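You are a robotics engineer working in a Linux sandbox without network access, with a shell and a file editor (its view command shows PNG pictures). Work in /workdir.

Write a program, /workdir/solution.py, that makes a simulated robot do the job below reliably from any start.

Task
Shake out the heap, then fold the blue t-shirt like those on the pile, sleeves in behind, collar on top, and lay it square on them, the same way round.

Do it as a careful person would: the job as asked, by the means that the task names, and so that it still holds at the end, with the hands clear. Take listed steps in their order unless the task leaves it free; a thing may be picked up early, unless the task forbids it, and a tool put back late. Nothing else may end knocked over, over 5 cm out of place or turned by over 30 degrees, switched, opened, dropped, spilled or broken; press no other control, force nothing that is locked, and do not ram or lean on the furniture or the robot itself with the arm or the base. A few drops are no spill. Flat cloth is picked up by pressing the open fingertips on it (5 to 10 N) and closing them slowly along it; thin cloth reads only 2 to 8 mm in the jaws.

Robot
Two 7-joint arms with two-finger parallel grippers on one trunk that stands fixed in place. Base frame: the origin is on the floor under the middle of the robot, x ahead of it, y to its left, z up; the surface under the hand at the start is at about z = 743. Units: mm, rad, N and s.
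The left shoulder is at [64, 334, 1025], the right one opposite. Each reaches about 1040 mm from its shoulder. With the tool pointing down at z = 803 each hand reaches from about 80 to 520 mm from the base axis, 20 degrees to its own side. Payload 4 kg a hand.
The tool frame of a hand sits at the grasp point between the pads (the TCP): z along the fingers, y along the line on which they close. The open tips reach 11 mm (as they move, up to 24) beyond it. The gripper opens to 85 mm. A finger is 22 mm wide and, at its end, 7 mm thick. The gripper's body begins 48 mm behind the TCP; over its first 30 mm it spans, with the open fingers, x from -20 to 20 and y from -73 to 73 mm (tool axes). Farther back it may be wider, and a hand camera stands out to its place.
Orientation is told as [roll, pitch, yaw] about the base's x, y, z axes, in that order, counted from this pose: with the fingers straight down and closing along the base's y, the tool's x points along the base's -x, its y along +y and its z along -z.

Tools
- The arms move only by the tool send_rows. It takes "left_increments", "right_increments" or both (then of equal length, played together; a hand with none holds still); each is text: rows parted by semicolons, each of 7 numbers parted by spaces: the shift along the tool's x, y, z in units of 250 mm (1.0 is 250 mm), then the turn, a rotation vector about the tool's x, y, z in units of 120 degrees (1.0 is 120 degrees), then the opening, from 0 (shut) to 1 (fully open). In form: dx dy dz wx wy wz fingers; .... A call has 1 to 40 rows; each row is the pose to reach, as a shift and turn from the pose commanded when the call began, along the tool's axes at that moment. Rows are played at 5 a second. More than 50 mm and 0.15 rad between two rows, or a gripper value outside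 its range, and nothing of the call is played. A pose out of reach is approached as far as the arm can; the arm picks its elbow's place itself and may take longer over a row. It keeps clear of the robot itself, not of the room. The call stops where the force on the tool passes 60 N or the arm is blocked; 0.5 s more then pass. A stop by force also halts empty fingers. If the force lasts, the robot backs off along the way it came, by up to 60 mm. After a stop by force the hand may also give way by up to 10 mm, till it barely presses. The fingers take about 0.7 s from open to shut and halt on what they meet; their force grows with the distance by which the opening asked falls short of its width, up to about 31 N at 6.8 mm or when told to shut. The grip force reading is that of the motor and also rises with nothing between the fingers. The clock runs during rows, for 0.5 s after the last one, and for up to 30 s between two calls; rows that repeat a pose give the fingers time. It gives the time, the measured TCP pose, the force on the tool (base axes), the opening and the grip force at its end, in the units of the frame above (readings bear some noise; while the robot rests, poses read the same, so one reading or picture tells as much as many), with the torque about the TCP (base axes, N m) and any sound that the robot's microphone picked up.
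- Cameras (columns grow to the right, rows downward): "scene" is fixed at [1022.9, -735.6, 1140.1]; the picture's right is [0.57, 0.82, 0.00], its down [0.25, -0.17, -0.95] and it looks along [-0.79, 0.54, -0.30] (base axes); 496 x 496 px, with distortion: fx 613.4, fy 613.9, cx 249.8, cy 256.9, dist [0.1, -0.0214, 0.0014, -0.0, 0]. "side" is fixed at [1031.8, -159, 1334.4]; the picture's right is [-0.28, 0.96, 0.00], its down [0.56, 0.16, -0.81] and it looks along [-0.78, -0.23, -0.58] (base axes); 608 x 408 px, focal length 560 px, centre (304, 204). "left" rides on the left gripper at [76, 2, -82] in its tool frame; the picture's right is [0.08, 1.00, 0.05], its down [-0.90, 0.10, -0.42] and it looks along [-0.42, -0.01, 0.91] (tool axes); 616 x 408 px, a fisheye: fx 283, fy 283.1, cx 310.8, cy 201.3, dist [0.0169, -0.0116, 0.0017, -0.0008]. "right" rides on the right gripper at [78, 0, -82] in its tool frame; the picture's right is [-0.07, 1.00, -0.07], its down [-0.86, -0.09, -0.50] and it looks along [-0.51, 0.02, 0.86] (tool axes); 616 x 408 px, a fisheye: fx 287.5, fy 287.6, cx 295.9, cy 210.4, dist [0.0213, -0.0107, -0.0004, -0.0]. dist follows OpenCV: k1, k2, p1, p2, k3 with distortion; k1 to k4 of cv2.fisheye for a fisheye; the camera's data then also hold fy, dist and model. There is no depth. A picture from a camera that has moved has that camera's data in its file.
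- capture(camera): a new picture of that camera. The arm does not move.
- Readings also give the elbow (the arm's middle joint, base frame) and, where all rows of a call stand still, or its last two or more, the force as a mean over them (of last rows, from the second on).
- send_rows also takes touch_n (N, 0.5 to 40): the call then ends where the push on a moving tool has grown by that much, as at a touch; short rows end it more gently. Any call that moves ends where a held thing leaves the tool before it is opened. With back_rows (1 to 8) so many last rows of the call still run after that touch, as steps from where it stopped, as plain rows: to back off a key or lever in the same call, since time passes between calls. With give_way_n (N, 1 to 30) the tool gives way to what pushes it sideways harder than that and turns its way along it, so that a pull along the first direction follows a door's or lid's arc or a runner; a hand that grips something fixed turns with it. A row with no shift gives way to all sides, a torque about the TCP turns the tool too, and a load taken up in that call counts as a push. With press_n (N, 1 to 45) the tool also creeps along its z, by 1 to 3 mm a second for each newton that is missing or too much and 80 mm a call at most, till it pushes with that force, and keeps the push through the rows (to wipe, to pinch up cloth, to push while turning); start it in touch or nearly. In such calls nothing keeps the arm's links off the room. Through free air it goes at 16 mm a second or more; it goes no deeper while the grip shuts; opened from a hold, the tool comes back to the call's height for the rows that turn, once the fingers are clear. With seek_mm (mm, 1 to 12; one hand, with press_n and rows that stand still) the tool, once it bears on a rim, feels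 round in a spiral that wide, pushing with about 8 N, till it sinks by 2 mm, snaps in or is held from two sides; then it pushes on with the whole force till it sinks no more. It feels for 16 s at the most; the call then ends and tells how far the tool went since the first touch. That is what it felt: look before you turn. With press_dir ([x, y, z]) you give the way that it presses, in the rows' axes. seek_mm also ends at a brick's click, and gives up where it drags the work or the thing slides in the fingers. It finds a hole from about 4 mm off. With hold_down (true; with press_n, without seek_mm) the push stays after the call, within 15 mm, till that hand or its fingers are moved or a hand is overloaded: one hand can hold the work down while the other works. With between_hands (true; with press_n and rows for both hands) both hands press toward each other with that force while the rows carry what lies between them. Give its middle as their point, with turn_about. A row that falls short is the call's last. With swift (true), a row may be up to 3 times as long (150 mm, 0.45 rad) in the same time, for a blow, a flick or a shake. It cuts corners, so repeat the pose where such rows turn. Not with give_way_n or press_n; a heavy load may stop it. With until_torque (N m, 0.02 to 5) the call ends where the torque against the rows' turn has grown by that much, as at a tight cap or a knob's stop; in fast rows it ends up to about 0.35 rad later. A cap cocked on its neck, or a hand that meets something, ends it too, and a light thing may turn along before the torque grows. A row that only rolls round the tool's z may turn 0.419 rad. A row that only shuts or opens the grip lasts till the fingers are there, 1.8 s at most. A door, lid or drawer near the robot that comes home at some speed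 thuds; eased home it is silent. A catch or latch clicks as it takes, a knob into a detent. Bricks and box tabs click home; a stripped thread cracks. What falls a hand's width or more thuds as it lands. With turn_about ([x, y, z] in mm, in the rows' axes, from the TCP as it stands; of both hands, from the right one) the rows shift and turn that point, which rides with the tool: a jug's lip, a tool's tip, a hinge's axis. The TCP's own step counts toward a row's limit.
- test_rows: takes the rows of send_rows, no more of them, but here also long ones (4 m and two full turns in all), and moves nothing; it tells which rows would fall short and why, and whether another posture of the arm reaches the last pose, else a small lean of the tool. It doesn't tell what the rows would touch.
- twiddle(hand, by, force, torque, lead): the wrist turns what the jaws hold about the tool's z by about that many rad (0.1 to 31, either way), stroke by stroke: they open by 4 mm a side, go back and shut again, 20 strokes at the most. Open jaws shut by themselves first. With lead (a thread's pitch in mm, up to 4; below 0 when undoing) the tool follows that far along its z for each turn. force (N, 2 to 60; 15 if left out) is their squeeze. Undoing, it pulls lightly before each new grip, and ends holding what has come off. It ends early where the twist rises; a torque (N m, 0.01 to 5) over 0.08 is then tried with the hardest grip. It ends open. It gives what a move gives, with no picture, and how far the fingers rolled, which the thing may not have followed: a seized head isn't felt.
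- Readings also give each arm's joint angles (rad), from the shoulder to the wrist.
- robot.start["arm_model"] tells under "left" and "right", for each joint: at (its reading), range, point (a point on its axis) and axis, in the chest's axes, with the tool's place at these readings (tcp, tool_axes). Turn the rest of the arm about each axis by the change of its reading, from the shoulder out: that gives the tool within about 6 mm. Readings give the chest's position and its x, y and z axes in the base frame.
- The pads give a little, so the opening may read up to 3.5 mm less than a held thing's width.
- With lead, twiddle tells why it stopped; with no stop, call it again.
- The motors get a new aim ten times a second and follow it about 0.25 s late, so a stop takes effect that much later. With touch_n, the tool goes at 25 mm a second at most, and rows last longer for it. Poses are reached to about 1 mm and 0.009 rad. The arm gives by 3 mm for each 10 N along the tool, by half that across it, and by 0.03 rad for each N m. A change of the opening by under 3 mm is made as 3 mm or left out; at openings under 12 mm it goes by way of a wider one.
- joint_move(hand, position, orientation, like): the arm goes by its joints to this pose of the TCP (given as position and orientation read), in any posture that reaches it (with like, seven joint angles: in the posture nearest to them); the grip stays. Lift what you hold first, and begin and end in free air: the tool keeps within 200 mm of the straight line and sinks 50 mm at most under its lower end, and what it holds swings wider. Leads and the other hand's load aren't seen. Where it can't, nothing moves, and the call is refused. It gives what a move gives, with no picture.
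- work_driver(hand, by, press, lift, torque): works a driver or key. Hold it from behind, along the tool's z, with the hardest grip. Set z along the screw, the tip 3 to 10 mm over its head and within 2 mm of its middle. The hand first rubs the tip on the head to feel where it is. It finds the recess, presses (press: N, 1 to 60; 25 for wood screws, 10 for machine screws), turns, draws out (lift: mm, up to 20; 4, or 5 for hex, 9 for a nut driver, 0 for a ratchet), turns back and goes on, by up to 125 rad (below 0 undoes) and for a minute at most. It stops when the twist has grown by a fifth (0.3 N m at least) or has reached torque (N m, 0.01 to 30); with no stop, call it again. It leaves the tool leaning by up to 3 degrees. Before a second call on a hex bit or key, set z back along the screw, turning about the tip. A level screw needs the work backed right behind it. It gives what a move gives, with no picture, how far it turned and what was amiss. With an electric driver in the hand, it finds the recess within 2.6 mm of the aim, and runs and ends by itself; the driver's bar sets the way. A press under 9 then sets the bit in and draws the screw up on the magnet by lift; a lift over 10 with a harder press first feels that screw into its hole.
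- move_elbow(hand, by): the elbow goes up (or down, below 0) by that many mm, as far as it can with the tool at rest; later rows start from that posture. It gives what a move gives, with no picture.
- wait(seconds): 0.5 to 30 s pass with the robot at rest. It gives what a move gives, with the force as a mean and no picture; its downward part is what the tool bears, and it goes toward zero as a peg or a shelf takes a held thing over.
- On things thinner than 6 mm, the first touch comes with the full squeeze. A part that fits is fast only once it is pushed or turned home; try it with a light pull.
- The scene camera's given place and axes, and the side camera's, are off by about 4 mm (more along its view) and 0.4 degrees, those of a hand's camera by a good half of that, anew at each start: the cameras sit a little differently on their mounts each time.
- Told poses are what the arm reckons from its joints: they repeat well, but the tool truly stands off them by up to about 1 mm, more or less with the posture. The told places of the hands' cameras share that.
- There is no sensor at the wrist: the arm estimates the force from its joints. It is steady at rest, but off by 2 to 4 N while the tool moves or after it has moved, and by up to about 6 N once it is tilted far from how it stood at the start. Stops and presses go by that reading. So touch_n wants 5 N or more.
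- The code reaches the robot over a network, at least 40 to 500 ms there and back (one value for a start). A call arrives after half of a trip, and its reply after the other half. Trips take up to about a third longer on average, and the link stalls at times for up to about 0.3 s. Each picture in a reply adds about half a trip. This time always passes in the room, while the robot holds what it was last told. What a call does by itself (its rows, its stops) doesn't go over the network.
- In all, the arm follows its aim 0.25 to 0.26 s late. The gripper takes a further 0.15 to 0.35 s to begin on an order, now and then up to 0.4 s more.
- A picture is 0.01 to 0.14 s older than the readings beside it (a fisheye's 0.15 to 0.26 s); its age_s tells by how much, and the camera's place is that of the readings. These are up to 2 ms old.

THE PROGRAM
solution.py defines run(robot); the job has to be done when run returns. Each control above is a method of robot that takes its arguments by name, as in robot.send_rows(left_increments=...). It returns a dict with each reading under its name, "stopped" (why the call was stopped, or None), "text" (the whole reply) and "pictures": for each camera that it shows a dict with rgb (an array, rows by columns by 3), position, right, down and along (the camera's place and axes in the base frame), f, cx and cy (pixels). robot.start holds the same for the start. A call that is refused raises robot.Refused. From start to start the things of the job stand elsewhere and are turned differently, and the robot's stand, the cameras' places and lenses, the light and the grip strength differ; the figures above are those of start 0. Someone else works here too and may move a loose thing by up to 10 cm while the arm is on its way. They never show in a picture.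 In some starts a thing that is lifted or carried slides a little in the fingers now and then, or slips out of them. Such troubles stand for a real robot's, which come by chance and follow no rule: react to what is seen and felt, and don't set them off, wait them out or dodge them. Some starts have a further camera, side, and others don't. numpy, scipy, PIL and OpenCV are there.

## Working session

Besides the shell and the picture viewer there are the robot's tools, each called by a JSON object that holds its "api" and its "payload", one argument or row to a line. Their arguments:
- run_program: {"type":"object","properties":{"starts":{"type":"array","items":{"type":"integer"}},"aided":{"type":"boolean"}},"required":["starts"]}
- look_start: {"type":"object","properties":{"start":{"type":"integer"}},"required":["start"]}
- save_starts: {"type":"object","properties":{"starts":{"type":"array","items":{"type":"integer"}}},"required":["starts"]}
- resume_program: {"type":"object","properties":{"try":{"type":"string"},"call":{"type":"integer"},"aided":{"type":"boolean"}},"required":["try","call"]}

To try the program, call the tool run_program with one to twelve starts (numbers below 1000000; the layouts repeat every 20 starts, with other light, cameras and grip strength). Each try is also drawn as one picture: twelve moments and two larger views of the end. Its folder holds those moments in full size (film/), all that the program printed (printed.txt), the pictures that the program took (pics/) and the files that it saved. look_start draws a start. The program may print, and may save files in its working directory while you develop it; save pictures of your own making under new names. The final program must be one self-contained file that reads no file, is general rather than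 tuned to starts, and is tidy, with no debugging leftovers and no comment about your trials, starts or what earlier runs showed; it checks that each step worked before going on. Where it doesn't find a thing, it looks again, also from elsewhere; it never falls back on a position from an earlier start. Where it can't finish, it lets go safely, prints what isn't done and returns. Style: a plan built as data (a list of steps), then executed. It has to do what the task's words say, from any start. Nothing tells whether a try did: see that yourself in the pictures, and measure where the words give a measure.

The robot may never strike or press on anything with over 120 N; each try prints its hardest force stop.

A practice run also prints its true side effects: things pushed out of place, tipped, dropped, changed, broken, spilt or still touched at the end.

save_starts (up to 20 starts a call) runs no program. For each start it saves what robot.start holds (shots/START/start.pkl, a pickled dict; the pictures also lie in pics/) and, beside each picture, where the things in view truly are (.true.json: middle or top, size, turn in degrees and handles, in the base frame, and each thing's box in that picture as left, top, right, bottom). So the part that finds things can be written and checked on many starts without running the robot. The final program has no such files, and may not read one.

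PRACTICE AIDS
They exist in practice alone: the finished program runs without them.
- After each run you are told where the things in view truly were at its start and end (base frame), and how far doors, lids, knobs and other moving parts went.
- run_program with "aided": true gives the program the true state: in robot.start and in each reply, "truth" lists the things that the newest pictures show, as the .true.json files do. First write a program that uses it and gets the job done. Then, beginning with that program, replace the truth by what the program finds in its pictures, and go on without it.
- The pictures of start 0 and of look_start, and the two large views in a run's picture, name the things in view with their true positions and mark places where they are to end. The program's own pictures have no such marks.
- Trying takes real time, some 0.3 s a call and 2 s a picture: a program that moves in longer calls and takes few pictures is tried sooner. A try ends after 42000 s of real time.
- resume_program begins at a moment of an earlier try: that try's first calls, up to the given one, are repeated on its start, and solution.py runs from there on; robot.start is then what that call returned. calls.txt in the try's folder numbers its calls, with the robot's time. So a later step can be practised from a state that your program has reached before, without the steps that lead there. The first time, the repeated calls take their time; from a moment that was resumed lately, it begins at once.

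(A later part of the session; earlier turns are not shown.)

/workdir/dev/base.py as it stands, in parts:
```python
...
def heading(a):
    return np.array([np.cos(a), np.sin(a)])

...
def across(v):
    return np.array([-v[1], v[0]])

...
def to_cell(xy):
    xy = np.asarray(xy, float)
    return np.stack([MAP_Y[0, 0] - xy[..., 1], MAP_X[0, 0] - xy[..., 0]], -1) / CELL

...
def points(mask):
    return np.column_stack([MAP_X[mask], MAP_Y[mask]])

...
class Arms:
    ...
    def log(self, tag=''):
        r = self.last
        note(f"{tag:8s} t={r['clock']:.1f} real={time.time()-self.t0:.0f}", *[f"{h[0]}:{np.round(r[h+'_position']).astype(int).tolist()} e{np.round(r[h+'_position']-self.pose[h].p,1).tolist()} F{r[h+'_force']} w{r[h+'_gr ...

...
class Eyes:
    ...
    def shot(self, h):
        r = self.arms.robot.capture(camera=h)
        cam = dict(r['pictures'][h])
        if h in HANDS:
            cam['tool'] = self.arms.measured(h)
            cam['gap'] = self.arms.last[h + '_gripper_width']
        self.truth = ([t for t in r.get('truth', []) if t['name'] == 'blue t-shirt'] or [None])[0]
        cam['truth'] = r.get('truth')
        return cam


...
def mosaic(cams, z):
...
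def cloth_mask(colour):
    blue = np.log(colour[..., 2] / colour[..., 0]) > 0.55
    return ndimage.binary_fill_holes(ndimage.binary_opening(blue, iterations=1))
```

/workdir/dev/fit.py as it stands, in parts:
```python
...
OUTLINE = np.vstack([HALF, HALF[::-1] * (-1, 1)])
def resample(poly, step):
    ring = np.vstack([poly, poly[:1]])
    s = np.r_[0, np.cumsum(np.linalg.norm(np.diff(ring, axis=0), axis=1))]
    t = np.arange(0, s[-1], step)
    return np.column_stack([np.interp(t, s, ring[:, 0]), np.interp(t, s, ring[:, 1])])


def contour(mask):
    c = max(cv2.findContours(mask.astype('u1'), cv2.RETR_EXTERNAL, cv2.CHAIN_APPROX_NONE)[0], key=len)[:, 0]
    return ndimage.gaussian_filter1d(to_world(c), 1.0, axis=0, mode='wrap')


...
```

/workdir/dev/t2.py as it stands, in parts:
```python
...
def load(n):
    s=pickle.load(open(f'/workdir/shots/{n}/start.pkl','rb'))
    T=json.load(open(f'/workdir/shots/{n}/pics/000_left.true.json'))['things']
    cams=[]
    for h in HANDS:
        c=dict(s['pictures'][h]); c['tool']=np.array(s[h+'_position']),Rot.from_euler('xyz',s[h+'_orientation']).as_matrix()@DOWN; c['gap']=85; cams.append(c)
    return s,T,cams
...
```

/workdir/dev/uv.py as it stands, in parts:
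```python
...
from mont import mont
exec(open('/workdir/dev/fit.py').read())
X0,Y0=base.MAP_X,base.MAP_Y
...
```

View /workdir/dev/o.png

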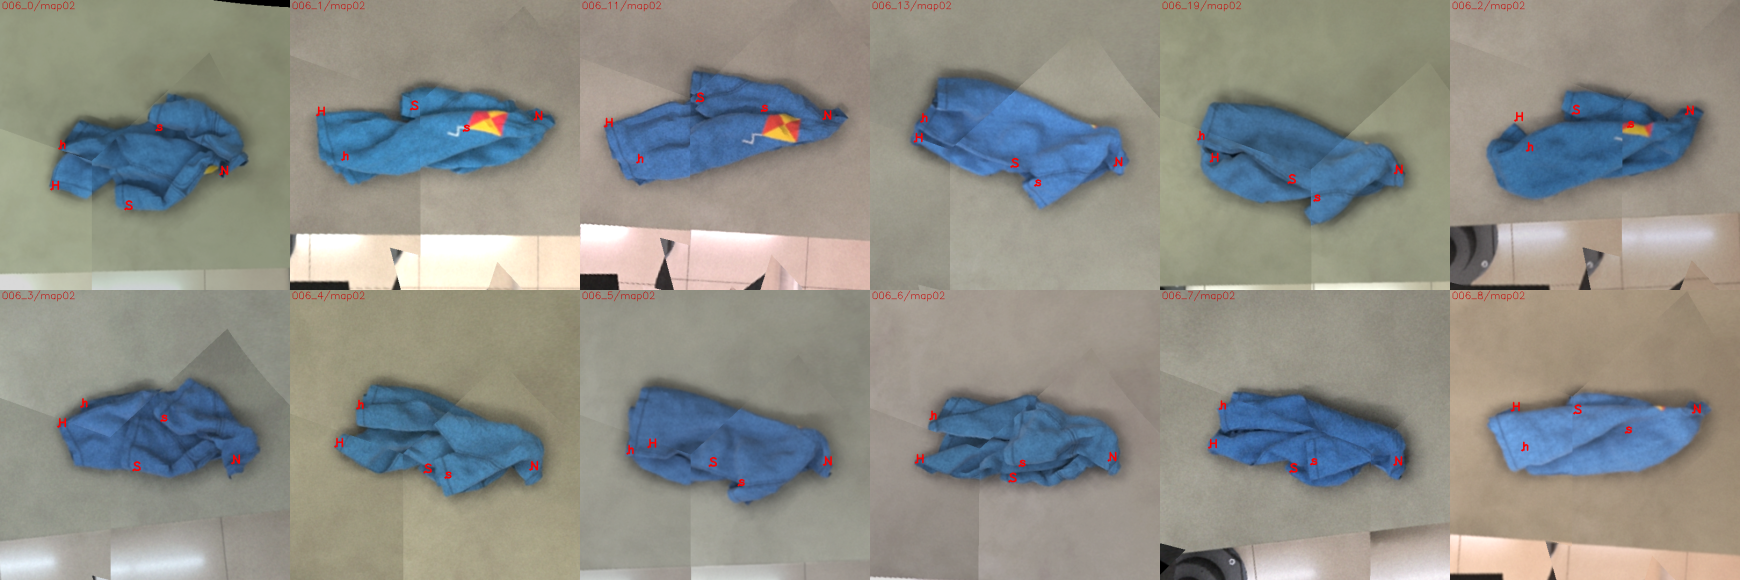

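```bash
cd /workdir; cat > dev/t5.py <<'EOF'
import sys,pickle,glob; sys.path.insert(0,'/workdir/dev')
from base import *
D={}
for f in sorted(glob.glob('runs/006_*/map0*.pkl'))+['runs/010_start11/map01.pkl','runs/010_start11/map02.pkl','runs/011_start11/map02.pkl','runs/012_start11/map02.pkl']:
    cams,table=pickle.load(open(f,'rb'))[:2]
    col,seen=mosaic(cams,table+6)
    t=[t for t in cams[-1]['truth'] if t['name']=='blue t-shirt'][0]
    lab,n=ndimage.label(cloth_mask(col)); c=to_cell(t['centre'][:2]).astype(int)
    D[f[5:-4].replace('start','')]=(col.astype('f2'),seen,lab==lab[c[1],c[0]],t)
pickle.dump(D,open('/tmp/D.pkl','wb'))
EOF
python3 dev/t5.py; cat > dev/t6.py <<'EOF'
import sys,pickle,glob; sys.path.insert(0,'/workdir/dev')
from base import *
from scipy.spatial import cKDTree
exec(open('/workdir/dev/fit.py').read())
D=pickle.load(open('/tmp/D.pkl','rb'))
def fit(mask,kite):
    edge = contour(mask); tree = cKDTree(edge)
    model = resample(OUTLINE, 10)
    weight = np.where(abs(model[:, 0]) > 156, 0.2, 1.0)
    X = np.column_stack([model, np.ones(len(model))])
    out=[]
    for a in np.arange(0, 6.28, 0.4):
        ax = heading(a)
        A = np.vstack([-across(ax), ax, points(mask).mean(0) - 225 * ax])
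        for it in range(40):
            d, i = tree.query(X @ A)
            w = weight / (1 + (d / max(8, 40 - 2 * it)) ** 2)
            if it < 20:
                mm, me = w @ model / w.sum(), w @ edge[i] / w.sum()
                M = (model - mm).T @ ((edge[i] - me) * w[:, None])
                u = heading(np.arctan2(M[0, 1] - M[1, 0], M[0, 0] + M[1, 1]))
                R = np.vstack([u, across(u)])
                A = np.vstack([R, me - mm @ R])
            else:
                A = np.linalg.lstsq(X * w[:, None] ** .5, edge[i] * w[:, None] ** .5, rcond=None)[0]
        c1 = weight @ np.minimum(d, 30) / weight.sum()
        c2 = abs(np.linalg.svd(A[:2])[1]-1).sum()*20
        c3 = np.linalg.norm(points(kite).mean(0)-np.array([0,310,1])@A)/15 if kite.sum()>100 else 0
        out.append((c1+c2+c3,c1,c2,c3,A))
    return min(out,key=lambda o:o[0])
R=[]
for k,(col,seen,m,t) in D.items():
    if k.endswith(('01','02')) and k.startswith('006'): continue
    col=col.astype(float)
    c,c1,c2,c3,A=fit(m,m&(col[...,0]>1.4*col[...,2]))
    R.append((c,f"{k} {c:.1f} ({c1:.1f} {c2:.1f} {c3:.1f}) a{m.sum()*4/1500:.0f} neck err {np.linalg.norm(np.array([0,422,1])@A-t['neck'][:2]):.0f}"))
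for r in sorted(R)[:27]: print(r[1])
def edge(col,seen):
    L=np.log(col); g=np.linalg.norm(L[:-4]-L[4:],axis=-1); g[~(seen[:-4]&seen[4:])]=np.nan
    ys=np.arange(-900,-100,8.); best=[]
    for x in np.arange(450,200,-2.):
        sl=np.arange(-0.2,0.2,0.005)[:,None]
        c=to_cell(np.stack(np.broadcast_arrays(x+sl*(ys+500),ys),-1)).round().astype(int)
        s=np.nanpercentile(g[np.clip(c[...,1]-2,0,len(g)-1),c[...,0]],30,axis=1)
        best.append((round(float(np.nanmax(s)),2),x,round(float(sl[np.nanargmax(s),0]),3)))
    return [b for i,b in enumerate(best) if b[0]==max(c[0] for c in best[max(0,i-8):i+9])]
for k,(col,seen,m,t) in D.items():
    if k.endswith('01') and k.startswith('006'): print(k,[(a,int(b),c) for a,b,c in sorted(edge(col.astype(float),seen))[::-1][:4]])
EOF
python3 dev/t6.py 2>/dev/null
```

```text
010_11/map02 2.1 (1.7 0.4 0.0) a96 neck err 7
011_11/map02 2.8 (2.0 0.8 0.0) a95 neck err 6
006_0/map04 3.6 (2.5 0.9 0.3) a93 neck err 2
006_11/map05 3.6 (2.9 0.3 0.4) a93 neck err 1
012_11/map02 3.8 (2.9 1.0 0.0) a93 neck err 7
006_4/map05 5.8 (3.5 1.7 0.5) a85 neck err 2
010_11/map01 6.7 (4.1 2.6 0.0) a82 neck err 9
006_6/map04 6.8 (3.7 2.7 0.4) a83 neck err 10
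006_1/map05 7.8 (5.4 1.4 1.0) a86 neck err 28
006_7/map05 8.0 (5.3 2.0 0.8) a85 neck err 2
006_2/map05 8.7 (4.8 3.2 0.7) a76 neck err 27
006_7/map04 9.4 (6.2 3.1 0.1) a76 neck err 38
006_3/map04 9.5 (5.9 3.3 0.3) a78 neck err 6
006_4/map04 9.7 (4.5 3.6 1.5) a79 neck err 14
006_6/map05 10.3 (5.0 5.2 0.0) a70 neck err 108
006_2/map04 10.8 (6.8 4.1 0.0) a78 neck err 28
006_0/map05 12.9 (6.2 6.7 0.0) a63 neck err 114
006_3/map05 13.2 (6.1 7.1 0.0) a62 neck err 107
006_5/map05 13.9 (9.6 4.3 0.0) a77 neck err 28
006_19/map05 14.6 (9.4 4.4 0.8) a73 neck err 9
006_1/map04 16.4 (7.2 5.6 3.6) a67 neck err 41
006_13/map05 16.4 (11.6 4.8 0.0) a71 neck err 78
006_0/map03 18.1 (11.9 6.2 0.0) a52 neck err 26
006_11/map04 18.3 (7.5 7.7 3.1) a58 neck err 19
006_1/map03 18.4 (9.4 9.0 0.0) a53 neck err 40
006_19/map04 19.7 (12.7 7.1 0.0) a54 neck err 127
006_5/map03 20.2 (7.0 13.2 0.0) a35 neck err 210
006_0/map01 [(0.27, 328, -0.015), (0.27, 326, -0.02), (0.27, 324, -0.03), (0.16, 206, -0.01)]
006_1/map01 [(0.69, 288, 0.005), (0.69, 286, 0.0), (0.04, 222, -0.2), (0.04, 202, 0.055)]
006_11/map01 [(0.53, 290, 0.055), (0.08, 266, -0.025), (0.08, 264, -0.02), (0.08, 262, -0.025)]
006_13/map01 [(0.4, 240, 0.11), (0.03, 450, 0.015), (0.03, 448, -0.18), (0.03, 446, 0.195)]
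006_19/map01 [(0.5, 316, -0.025), (0.17, 202, -0.005), (0.09, 286, -0.12), (0.09, 284, -0.13)]
006_2/map01 [(0.14, 316, -0.045), (0.14, 314, -0.05), (0.09, 202, -0.01), (0.06, 290, -0.125)]
006_3/map01 [(0.1, 210, -0.05), (0.08, 350, -0.11), (0.08, 348, -0.115), (0.06, 330, -0.165)]
006_4/map01 [(0.58, 286, 0.0), (0.08, 264, -0.06), (0.04, 202, 0.03), (0.03, 450, -0.055)]
006_5/map01 [(0.14, 324, -0.03), (0.14, 322, -0.045), (0.13, 202, -0.035), (0.04, 296, -0.145)]
006_6/map01 [(0.53, 290, 0.045), (0.04, 250, -0.05), (0.04, 248, -0.065), (0.04, 246, -0.06)]
006_7/map01 [(0.15, 368, -0.12), (0.08, 348, -0.09), (0.08, 346, -0.1), (0.08, 340, -0.115)]
006_8/map01 [(0.48, 268, 0.075), (0.03, 218, -0.1), (0.03, 216, -0.08), (0.03, 212, -0.095)]
```

```bash
cd /workdir; ls; ls dev; ls runs | tail -20; cat dev/base.py
```

```text
dev
pics
runs
shots
solution.py
start0
base.py
crop.py
e1.py
e10.py
e2.py
e3.py
e4.py
e5.py
e6.py
e7.py
e8.py
e9.py
fake.py
fit.py
fold.py
geo.py
job.py
lg.sh
maps.py
mk.sh
mont.py
o.png
ov0.png
ov1.png
overview.py
t1.py
t2.py
t3.py
t4.py
t5.py
t6.py
uv.py
vs.py
zoom.py
006_start1
006_start11
006_start13
006_start19
006_start2
006_start3
006_start4
006_start5
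006_start6
006_start7
006_start8
007_start11
008_start0
009_start0
010_start11
011_start11
012_start11
013_start11
014_start11
015_start11
import time, pickle
from collections import namedtuple
import cv2
import numpy as np
from scipy import ndimage
from scipy.spatial.transform import Rotation as Rot

def note(*a):
    with open('log.txt', 'a') as f:
        print(*a, file=f)

HANDS = ('left', 'right')
DOWN = np.diag([-1.0, 1.0, -1.0])
UP = np.array([0.0, 0.0, 1.0])
UPPER_ARM, FOREARM, WRIST = 420.8, 314.4, 309.5
FULL = 85.0
CELL = 2.0
MAP_X, MAP_Y = np.meshgrid(np.arange(1150, 150, -CELL), np.arange(350, -1250, -CELL), indexing='ij')

Pose = namedtuple('Pose', 'p lean turn gap')


def unit(v):
    v = np.asarray(v, float)
    return v / (np.linalg.norm(v) + 1e-12)

def heading(a):
    return np.array([np.cos(a), np.sin(a)])

def angle(v):
    return float(np.arctan2(v[1], v[0]))

def wrap(a, period=2 * np.pi):
    return (a + period / 2) % period - period / 2

def across(v):
    return np.array([-v[1], v[0]])

def at(xy, z):
    return np.array([xy[0], xy[1], z], float)

def tip_reach(gap):
    return 24 - 57 * (1 - np.sqrt(1 - ((gap / 2 - 6) / 57) ** 2))

def axes(lean, turn):
    swing = Rot.from_rotvec([lean[1], -lean[0], 0])
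    return (swing * Rot.from_euler('z', turn + np.pi)).as_matrix() @ DOWN

def blend(a, b, s):
    return Pose(*(u + (v - u) * s for u, v in zip(a, b)))

def to_cell(xy):
    xy = np.asarray(xy, float)
    return np.stack([MAP_Y[0, 0] - xy[..., 1], MAP_X[0, 0] - xy[..., 0]], -1) / CELL

def to_world(cr):
    cr = np.asarray(cr, float)
    return np.stack([MAP_X[0, 0] - cr[..., 1] * CELL, MAP_Y[0, 0] - cr[..., 0] * CELL], -1)

def points(mask):
    return np.column_stack([MAP_X[mask], MAP_Y[mask]])

def project(cam, pts):
    p = np.asarray(pts, float) - cam['position']
    x, y, z = p @ cam['right'], p @ cam['down'], p @ cam['along']
    k = cam['dist']
    r = np.hypot(x, y) + 1e-9
    t = np.arctan2(r, z)
    t2 = t * t
    d = t * (1 + t2 * (k[0] + t2 * (k[1] + t2 * (k[2] + t2 * k[3])))) / r
    u, v = cam['f'] * x * d + cam['cx'], cam['fy'] * y * d + cam['cy']
    h, w = cam['rgb'].shape[:2]
    return u, v, (t < 1.0) & (u > 2) & (u < w - 3) & (v > 2) & (v < h - 3)


class Arms:
    def __init__(self, robot, shoulders=None):
        self.robot = robot
        self.last = robot.start
        self.shoulder = {'left': np.array([62, 332, 1025.]), 'right': np.array([62, -332, 1025.])}
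        self.pose = {}
        for h in HANDS:
            self.sync(h, self.last[h + '_gripper_width'] if self.last[h + '_grasp_force'] < 5 else 0)
        self.t0 = time.time()

    def measured(self, h):
        return np.array(self.last[h + '_position']), Rot.from_euler('xyz', self.last[h + '_orientation']).as_matrix() @ DOWN

    def bearing(self, h, p):
        return angle(np.asarray(p)[:2] - self.shoulder[h][:2])

    def sync(self, h, gap):
        p, R = self.measured(h)
        lean = unit(R[:2, 2]) * np.arccos(np.clip(-R[2, 2], -1, 1))
        flat = Rot.from_rotvec([-lean[1], lean[0], 0]).apply(R[:, 0])
        near = self.pose[h].turn if h in self.pose else self.bearing(h, p) + self.last[h + '_joint angles'][6] * (-1 if h == 'left' else 1)
        self.pose[h] = Pose(p, lean, near + wrap(angle(flat) - near), min(gap, FULL))

    def reaches(self, h, p, lean, stretch=722.0, bend=1.9):
        z = axes(lean, 0)[:, 2]
        w = p - WRIST * z - self.shoulder[h]
        d = np.linalg.norm(w)
        if not 270 < d < stretch:
            return False
        a = np.arccos((FOREARM ** 2 + d * d - UPPER_ARM ** 2) / (2 * FOREARM * d))
        w = w / d
        fore = w * np.cos(a) - unit(UP - w * w[2]) * np.sin(a)
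        return np.arccos(fore @ z) < bend

    def easy(self, h, p, roll=0.0, gap=None, least=0.0, turn=None):
        p = np.asarray(p, float)
        b = self.bearing(h, p)
        for tilt in np.arange(least, 2.0, 0.02):
            if self.reaches(h, p, heading(b) * tilt, 712):
                break
        else:
            note('out of reach', h, p)
            tilt = np.arccos(-unit(p - self.shoulder[h])[2])
        return Pose(p, heading(b) * tilt, b + roll if turn is None else turn, self.pose[h].gap if gap is None else gap)

    def log(self, tag=''):
        r = self.last
        note(f"{tag:8s} t={r['clock']:.1f} real={time.time()-self.t0:.0f}", *[f"{h[0]}:{np.round(r[h+'_position']).astype(int).tolist()} e{np.round(r[h+'_position']-self.pose[h].p,1).tolist()} F{r[h+'_force']} w{r[h+'_gripper_width']}" for h in HANDS], (r['stopped'] or '')[:300])

    def play(self, paths, tag='play', **options):
        n = max(len(p) for p in paths.values())
        for first in range(0, n, 40):
            texts = {}
            for h, path in paths.items():
                p0, R0 = self.pose[h].p, axes(self.pose[h].lean, self.pose[h].turn)
                rows = []
                for i in range(first, min(n, first + 40)):
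                    q = path[min(i, len(path) - 1)]
                    shift = R0.T @ (q.p - p0) / 250
                    turn = Rot.from_matrix(R0.T @ axes(q.lean, q.turn)).as_rotvec() / np.radians(120)
                    rows.append(' '.join(f'{v:.5f}' for v in (*shift, *turn, np.clip(q.gap / FULL, 0, 1))))
                self.pose[h] = q
                texts[h + '_increments'] = '; '.join(rows)
            self.last = self.robot.send_rows(**texts, **options)
            self.log(tag)
            for h in paths:
                err = np.linalg.norm(self.measured(h)[0] - self.pose[h].p)
                if self.last['stopped'] or 'press_n' in options or (err > 12 and 'swift' not in options):
                    if err > 8: note('   off by', h, round(err), self.last[h + '_joint angles'], self.last['text'][:600].replace('\n', ' '))
                    self.sync(h, self.pose[h].gap)
            if self.last['stopped']:
                break
        return self.last

    def move(self, goals, step=44.0, rest=0, tag='move', **options):
        goals = {h: [g] if isinstance(g, Pose) else g for h, g in goals.items()}
        paths = {h: [self.pose[h]] for h in goals}
        for k in range(max(len(g) for g in goals.values())):
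            legs = {h: (paths[h][-1], g[min(k, len(g) - 1)]) for h, g in goals.items()}
            n = max(max(np.linalg.norm(b.p - a.p) / step, (np.linalg.norm(b.lean - a.lean) + abs(b.turn - a.turn)) / 0.2, 1) for a, b in legs.values())
            n = int(np.ceil(n))
            while True:
                new = {h: [blend(a, b, i / n) for i in range(n + 1)] for h, (a, b) in legs.items()}
                worst = max(Rot.from_matrix(axes(a.lean, a.turn).T @ axes(b.lean, b.turn)).magnitude() for q in new.values() for a, b in zip(q, q[1:]))
                if worst < 0.135:
                    break
                n += 1
            for h in goals:
                paths[h] += new[h][1:]
        return self.play({h: p[1:] + p[-1:] * rest for h, p in paths.items()}, tag, **options)


class Eyes:
    def __init__(self, arms):
        self.arms = arms
        self.n = 0

    def shot(self, h):
        r = self.arms.robot.capture(camera=h)
        cam = dict(r['pictures'][h])
        if h in HANDS:
            cam['tool'] = self.arms.measured(h)
            cam['gap'] = self.arms.last[h + '_gripper_width']
        self.truth = ([t for t in r.get('truth', []) if t['name'] == 'blue t-shirt'] or [None])[0]
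        cam['truth'] = r.get('truth')
        return cam


def flatten(cam, z):
    grid = np.stack([MAP_X, MAP_Y, np.full(MAP_X.shape, z)], -1)
    u, v, seen = project(cam, grid)
    p, R = cam['tool']
    eye, ray = (cam['position'] - p) @ R, (grid - cam['position']) @ R
    for face in (14, -14):
        s = (face - eye[0]) / np.minimum(ray[..., 0], -1e-6)
        y, depth = np.abs(eye[1] + s * ray[..., 1]), eye[2] + s * ray[..., 2]
        outer = cam['gap'] / 2 + 16 + np.clip(-5 - depth, 0, 45)
        seen &= ~((s < 1) & (depth < tip_reach(cam['gap']) + 4) & (y < outer) & ((y > cam['gap'] / 2 - 5) | (depth < -22)))
    rgb = cv2.remap(cam['rgb'], u.astype('f4'), v.astype('f4'), cv2.INTER_LINEAR)
    steep = (cam['position'][2] - z) / np.linalg.norm(grid - cam['position'], axis=-1)
    return rgb, seen, steep


def mosaic(cams, z):
    total, weight = np.zeros(MAP_X.shape + (3,)), np.zeros(MAP_X.shape)
    for cam in cams:
        rgb, seen, steep = flatten(cam, z)
        rgb = rgb.astype(float) + 6
        sample = rgb[seen & (MAP_X > 380) & (MAP_X < 1000) & (MAP_Y < 50) & (MAP_Y > -1100)]
        hue = np.log(sample[:, 2] / sample[:, 0])
        table = np.median(sample[hue < np.percentile(hue, 25) + 0.25], 0)
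        w = seen * steep ** 24
        total += rgb / table * w[..., None]
        weight += w
    return np.where(weight[..., None] > 0, total / np.maximum(weight, 1e-300)[..., None], 1.0), weight > 0


def cloth_mask(colour):
    blue = np.log(colour[..., 2] / colour[..., 0]) > 0.55
    return ndimage.binary_fill_holes(ndimage.binary_opening(blue, iterations=1))
```

```bash
cd /workdir; cat dev/job.py; echo -------; cat dev/fit.py; echo -------; cat dev/fold.py
```

```text
class Job:
    def __init__(self, robot):
        self.arms = Arms(robot); self.eyes = Eyes(self.arms); self.robot = robot
        self.table = 743.0
        self.k = 0

    def park(self):
        return self.arms.easy('left', [430, 60, self.table + 330], gap=FULL, least=0.3)

    def survey(self, spots=((450, -750), (450, -430), (700, -520))):
        a = self.arms
        cams = []
        for s in spots:
            p = at(s, self.table + 340)
            p[:2] -= heading(a.bearing('right', p)) * 55
            a.move({'right': a.easy('right', p, gap=FULL, least=0.25), 'left': self.park()}, rest=1, tag='look')
            cams.append(self.eyes.shot('right'))
        col, seen = mosaic(cams, self.table + 6)
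        m = cloth_mask(col)
        lab, n = ndimage.label(m & (MAP_X > 220))
        best = None
        for i in range(1, n + 1):
            P = points(lab == i)
            if np.linalg.norm(P.mean(0) - self.pile) > 130 and (best is None or len(P) > best.sum()):
                best = lab == i
        self.k += 1
        im = np.clip(col * 150, 0, 255).astype('u1') * seen[..., None].astype('u1')
        t = self.eyes.truth
        if t:
            note('truth', self.k, t['own_corners'], t['neck'], t['lies_open'], t['top_z'], 'area', best is not None and best.sum() * 4)
            for nm, c in zip(['H', 'h', 's', 'S', 'N'], t['own_corners'] + [t['neck']]):
                q = tuple(int(v) for v in to_cell(c[:2])); cv2.circle(im, q, 2, (255, 0, 0), -1); cv2.putText(im, nm, q, 0, 0.5, (255, 0, 0))
        cv2.imwrite(f'map{self.k:02d}.png', im[..., ::-1])
        pickle.dump((cams, self.table), open(f'map{self.k:02d}.pkl', 'wb'))
        self.col = col
        return best

    def clear_of_pile(self, q):
        R = axes(q.lean, q.turn)
        u = heading(self.pile_dir)
        for back, rx, ry in ((-15, 12, q.gap / 2 + 10), (20, 14, q.gap / 2 + 22), (50, 22, q.gap / 2 + 35), (85, 40, 66), (120, 46, 48), (160, 48, 48), (200, 48, 48)):
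            t = np.arange(12) * np.pi / 6
            P = q.p - back * R[:, 2] + np.outer(np.cos(t) * rx, R[:, 0]) + np.outer(np.sin(t) * ry, R[:, 1])
            d = P[:, :2] - self.pile
            if np.any((abs(d @ u) < 130) & (abs(d @ across(u)) < 110) & (P[:, 2] < self.table + 56)) or np.any((abs(d @ u) < 143) & (abs(d @ across(u)) < 118) & (P[:, 2] < self.table + 12)):
                return False
        return True

    def grasp_pose(self, h, xy, close, gap=50.0, slack=1.57, lift=0.0):
        a = self.arms
        b = a.bearing(h, xy)
        want = b + wrap(angle(close) + np.pi / 2 - b, np.pi)
        best = None
        for off in np.arange(-slack, slack + 0.01, slack / 8) if slack else [0]:
            turn = b + wrap(want + off - b, np.pi)
            for tilt in np.arange(0, 1.03, 0.03):
                lean = heading(turn) * tilt
                p = at(xy, self.table + lift + 11 * np.sin(tilt)) - axes(lean, turn)[:, 2] * tip_reach(gap)
                if a.reaches(h, p, lean):
                    q = Pose(p, lean, turn, gap)
                    cost = off ** 2 + tilt ** 2
                    if (best is None or cost < best[0]) and self.clear_of_pile(q):
                        best = cost, q
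                    break

    def pinch(self, poses, clear=70, n=5, toward=(0, 0)):
        a = self.arms
        a.move({h: [q._replace(p=q.p + UP * clear), q._replace(p=q.p + UP * 35)] for h, q in poses.items()}, rest=2, tag='over')
        for h in poses:
            a.sync(h, a.pose[h].gap)
        paths = {}
        for h, q in poses.items():
            z = axes(q.lean, q.turn)[:, 2]
            paths[h] = [q._replace(p=q.p + UP * d) for d in (14, 4, 0)]
            for i, g in enumerate(list(np.linspace(q.gap, 0, n + 1)[1:]) + [0]):
                paths[h].append(q._replace(gap=g, turn=q.turn + 0.008 * (1 - i % 2), p=q.p - z * (tip_reach(g) - tip_reach(q.gap)) + at(toward, 0) * (q.gap - g) / 2))
        a.play(paths, tag='pinch')

    def let_go(self, hands):
        a = self.arms
        a.move({h: [a.pose[h]._replace(gap=55), a.pose[h]._replace(gap=55, p=a.pose[h].p + UP * 110)] for h in hands}, tag='drop')

    def trail(self):
        a = self.arms
        h = 'right'
        q = a.pose[h]
        y0 = self.free - 70
        a.move({h: [q._replace(p=q.p + UP * 100), a.easy(h, [500, y0 - 40, self.table + 590], least=0.7)]}, tag='lift')
        q = a.pose[h]
        a.play({h: [q._replace(p=q.p + UP * d) for d in (-70, 0, -70, 0, -70)]}, swift=True, tag='shake')
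        a.move({h: [a.easy(h, [500, y0, self.table + 490], least=0.7), a.easy(h, [500, y0 - 500, self.table + 60], least=0.2)]}, tag='lay')
        self.let_go([h])

    def spread(self, qs):
        a = self.arms
        self.pinch(qs)
        d = a.pose['left'].p[:2] - a.pose['right'].p[:2]
        width = np.linalg.norm(d)
        turns = {h: a.pose[h].turn + wrap(np.pi / 2 - angle(d)) for h in HANDS}
        def both(x, z, w):
            yl = self.free - 50
            return {h: a.easy(h, [x, y, self.table + z], turn=turns[h]) for h, y in zip(HANDS, (yl, yl - w))}
        top = both(560, 480, width - 15)
        a.move({h: [a.easy(h, a.pose[h].p + UP * 150, turn=a.pose[h].turn), top[h]] for h in HANDS}, tag='lift2')
        a.move({'right': both(560, 480, 540)['right']}, step=8, touch_n=5, tag='stretch')
        width = a.pose['left'].p[1] - a.pose['right'].p[1] - 12
        note('width', width)
        a.play({h: [both(560, 480 + dz, width)[h] for dz in (-60, 0, -60, 0, -30)] for h in HANDS}, swift=True, tag='shake')
        self.eyes.shot('scene'); self.eyes.shot('right')
        way = [both(770, 420, width), both(600, 220, width), both(410, 45, width)]
        a.move({h: [w[h] for w in way] for h in HANDS}, tag='lay2')
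        self.let_go(HANDS)

    def tip_pose(self, h, P, tip):
        near = P[np.linalg.norm(P - tip, axis=1) < 45]
        d = unit(near.mean(0) - tip)
        return self.grasp_pose(h, tip + d * 20, across(d))

    def begin(self):
        a = self.arms
        T = {t['name']: t for t in self.robot.start['truth']}
        self.set_pile(T['pile board']['centre'][:2], T['pile board']['yaw'])
        a.move({'left': self.park(), 'right': a.easy('right', [480, -720, 800], gap=0)})
        a.move({'right': a.easy('right', [480, -720, 730], gap=0)}, step=4, touch_n=6, tag='touch')
        self.table = a.last['right_position'][2] - 24
        note('table', self.table, T['pile board']['foot_top_z'])

    def set_pile(self, c, yaw):
        self.pile = np.array(c, float)
        self.pile_dir = np.radians(yaw + 90)
        self.free = self.pile[1] - 140 * abs(np.sin(self.pile_dir)) - 115 * np.cos(self.pile_dir)

    def resume(self):
        T = {t['name']: t for t in self.eyes.shot('left')['truth']}
        self.set_pile(T['pile board']['centre'][:2], T['pile board']['yaw'])
        self.table = T['pile board']['foot_top_z'][0] - 0.2
-------
HALF = np.array([(150, 0), (154, 255), (198, 240), (247, 325), (138, 393), (66, 420), (55, 435), (25, 424)], float)
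OUTLINE = np.vstack([HALF, HALF[::-1] * (-1, 1)])


def resample(poly, step):
    ring = np.vstack([poly, poly[:1]])
    s = np.r_[0, np.cumsum(np.linalg.norm(np.diff(ring, axis=0), axis=1))]
    t = np.arange(0, s[-1], step)
    return np.column_stack([np.interp(t, s, ring[:, 0]), np.interp(t, s, ring[:, 1])])


def contour(mask):
    c = max(cv2.findContours(mask.astype('u1'), cv2.RETR_EXTERNAL, cv2.CHAIN_APPROX_NONE)[0], key=len)[:, 0]
    return ndimage.gaussian_filter1d(to_world(c), 1.0, axis=0, mode='wrap')


def fit_flat(mask):
    from scipy.spatial import cKDTree
    edge = contour(mask)
    tree = cKDTree(edge)
    model = resample(OUTLINE, 10)
    weight = np.where(abs(model[:, 0]) > 156, 0.2, 1.0)
    X = np.column_stack([model, np.ones(len(model))])
    best = None
    for a in np.arange(0, 6.28, 0.5):
        ax = heading(a)
        A = np.vstack([-across(ax), ax, points(mask).mean(0) - 225 * ax])
        for it in range(40):
            d, i = tree.query(X @ A)
            w = weight / (1 + (d / max(5, 40 - 2 * it)) ** 2)
            if it < 25:
                mm, me = w @ model / w.sum(), w @ edge[i] / w.sum()
                M = (model - mm).T @ ((edge[i] - me) * w[:, None])
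                u = heading(np.arctan2(M[0, 1] - M[1, 0], M[0, 0] + M[1, 1]))
                R = np.vstack([u, across(u)])
                A = np.vstack([R, me - mm @ R])
            else:
                A = np.linalg.lstsq(X * w[:, None] ** .5, edge[i] * w[:, None] ** .5, rcond=None)[0]
        cost = weight @ np.minimum(d, 30) / weight.sum()
        if best is None or cost < best[0]:
            best = cost, A
    return best
-------
def place(A, u, v):
    return np.array([u, v, 1.0]) @ A


def fold_over(j, p, target, close, gap=36, roll_in=0.6):
    a = j.arms; h = 'right'
    q = j.grasp_pose(h, p, close, gap, slack=0.5)
    j.pinch({h: q})
    j.eyes.shot(h)
    q = a.pose[h]
    d = unit(target - p); r = np.linalg.norm(target - p) / 2
    dturn = -2 * wrap(q.turn + np.pi / 2 - angle(d), np.pi)
    path = []
    n = max(5, int(r / 16))
    for t in np.arange(1, n + 1) / n:
        xy = p + d * r * (1 - np.cos(np.pi * t))
        z = j.table + 0.65 * r * np.sin(np.pi * t) + t * 16
        lean = q.lean - d * roll_in * t
        turn = q.turn + dturn * t
        while True:
            pos = at(xy, z) - axes(lean, turn)[:, 2] * 24
            if a.reaches(h, pos, lean) or np.linalg.norm(lean) > 1.1: break
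            lean = lean + heading(a.bearing(h, pos)) * 0.02
        path.append(Pose(pos, lean, turn, 0))
    a.move({h: path}, tag='fold')
    j.eyes.shot(h); j.eyes.shot('side')
    q = a.pose[h]._replace(gap=30)
    a.move({h: [q, q._replace(p=q.p + at(d * 30, 8)), q._replace(p=q.p + at(d * 40, 80))]}, tag='off')


def lay_away(j, qs):
    a = j.arms
    j.pinch(qs)
    d = a.pose['left'].p[:2] - a.pose['right'].p[:2]
    width = np.linalg.norm(d)
    turns = {h: a.pose[h].turn + wrap(np.pi / 2 - angle(d)) for h in HANDS}
    def both(x, z, w):
        yl = j.free - 70
        return {h: a.easy(h, [x, y, j.table + z], turn=turns[h]) for h, y in zip(HANDS, (yl, yl - w))}
    way = [both(470, 250, width), both(420, 490, width), both(290, 470, width)]
    a.move({h: [w[h] for w in way] for h in HANDS}, tag='lift2')
    j.eyes.shot('scene'); j.eyes.shot('side')
    way = [both(520, 220, width), both(730, 45, width)]
    a.move({h: [w[h] for w in way] for h in HANDS}, tag='lay2')
    j.let_go(HANDS)


def side_folds(j, A):
    for side in (1, -1):
        lat = unit(A[0]) * side
        sl = unit(place(A, side * 247, 325) - place(A, side * 138, 393))
        P = points(j.mask)
        c = place(A, side * 236, 305)
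        near = P[(abs((P - c) @ across(sl)) < 10) & (np.linalg.norm(P - c, axis=1) < 90)]
        e = near[np.argmax(near @ sl)]
        p = e - sl * 6
        u = (p - place(A, 0, 300)) @ lat
        fold_over(j, p, p - lat * 2 * (u - 92), sl, gap=40)
        P = points(j.survey())
        c = place(A, side * 150, 0)
        near = P[np.linalg.norm(P - c, axis=1) < 70]
        e = near[np.argmax(near @ (lat - unit(A[1])))]
        p = e + unit(A[1]) * 18 - lat * 4
        fold_over(j, p, place(A, side * 40, 18), lat)
        j.mask = j.survey()


def edge_point(P, c, out, band=8, reach=70):
    near = P[(abs((P - c) @ across(out)) < band) & (np.linalg.norm(P - c, axis=1) < reach)]
    return c + out * (np.sort((near - c) @ out)[-4:].mean() + 1)


def shoulder_poses(j, A, u, gap=36, inset=6):
    P = points(j.mask)
    ax = unit(A[1])
    pts = [edge_point(P, place(A, s * u, 400), ax) - ax * inset for s in (1, -1)]
    pts.sort(key=lambda p: -p[1])
    return {h: j.grasp_pose(h, p, ax, gap, slack=0.4) for h, p in zip(HANDS, pts)}


def lay_toward(j, qs, end):
    a = j.arms
    j.pinch(qs)
    j.eyes.shot('right')
    d = a.pose['left'].p[:2] - a.pose['right'].p[:2]
    width = np.linalg.norm(d) + 8
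    turns = {h: a.pose[h].turn + wrap(np.pi / 2 - angle(d)) for h in HANDS}
    def both(x, z, w):
        yl = j.free - 100
        return {h: a.easy(h, [x, y, j.table + z], turn=turns[h]) for h, y in zip(HANDS, (yl, yl - w))}
    way = [both(500, 200, width), both(660, 470, width), both(770, 450, width)]
    a.move({h: [w[h] for w in way] for h in HANDS}, tag='lift2')
    j.eyes.shot('scene'); j.eyes.shot('side')
    way = [both(570, 210, width), both(end + 40, 50, width), both(end, 34, width)]
    a.move({h: [w[h] for w in way] for h in HANDS}, tag='lay2')
    j.let_go(HANDS)
```

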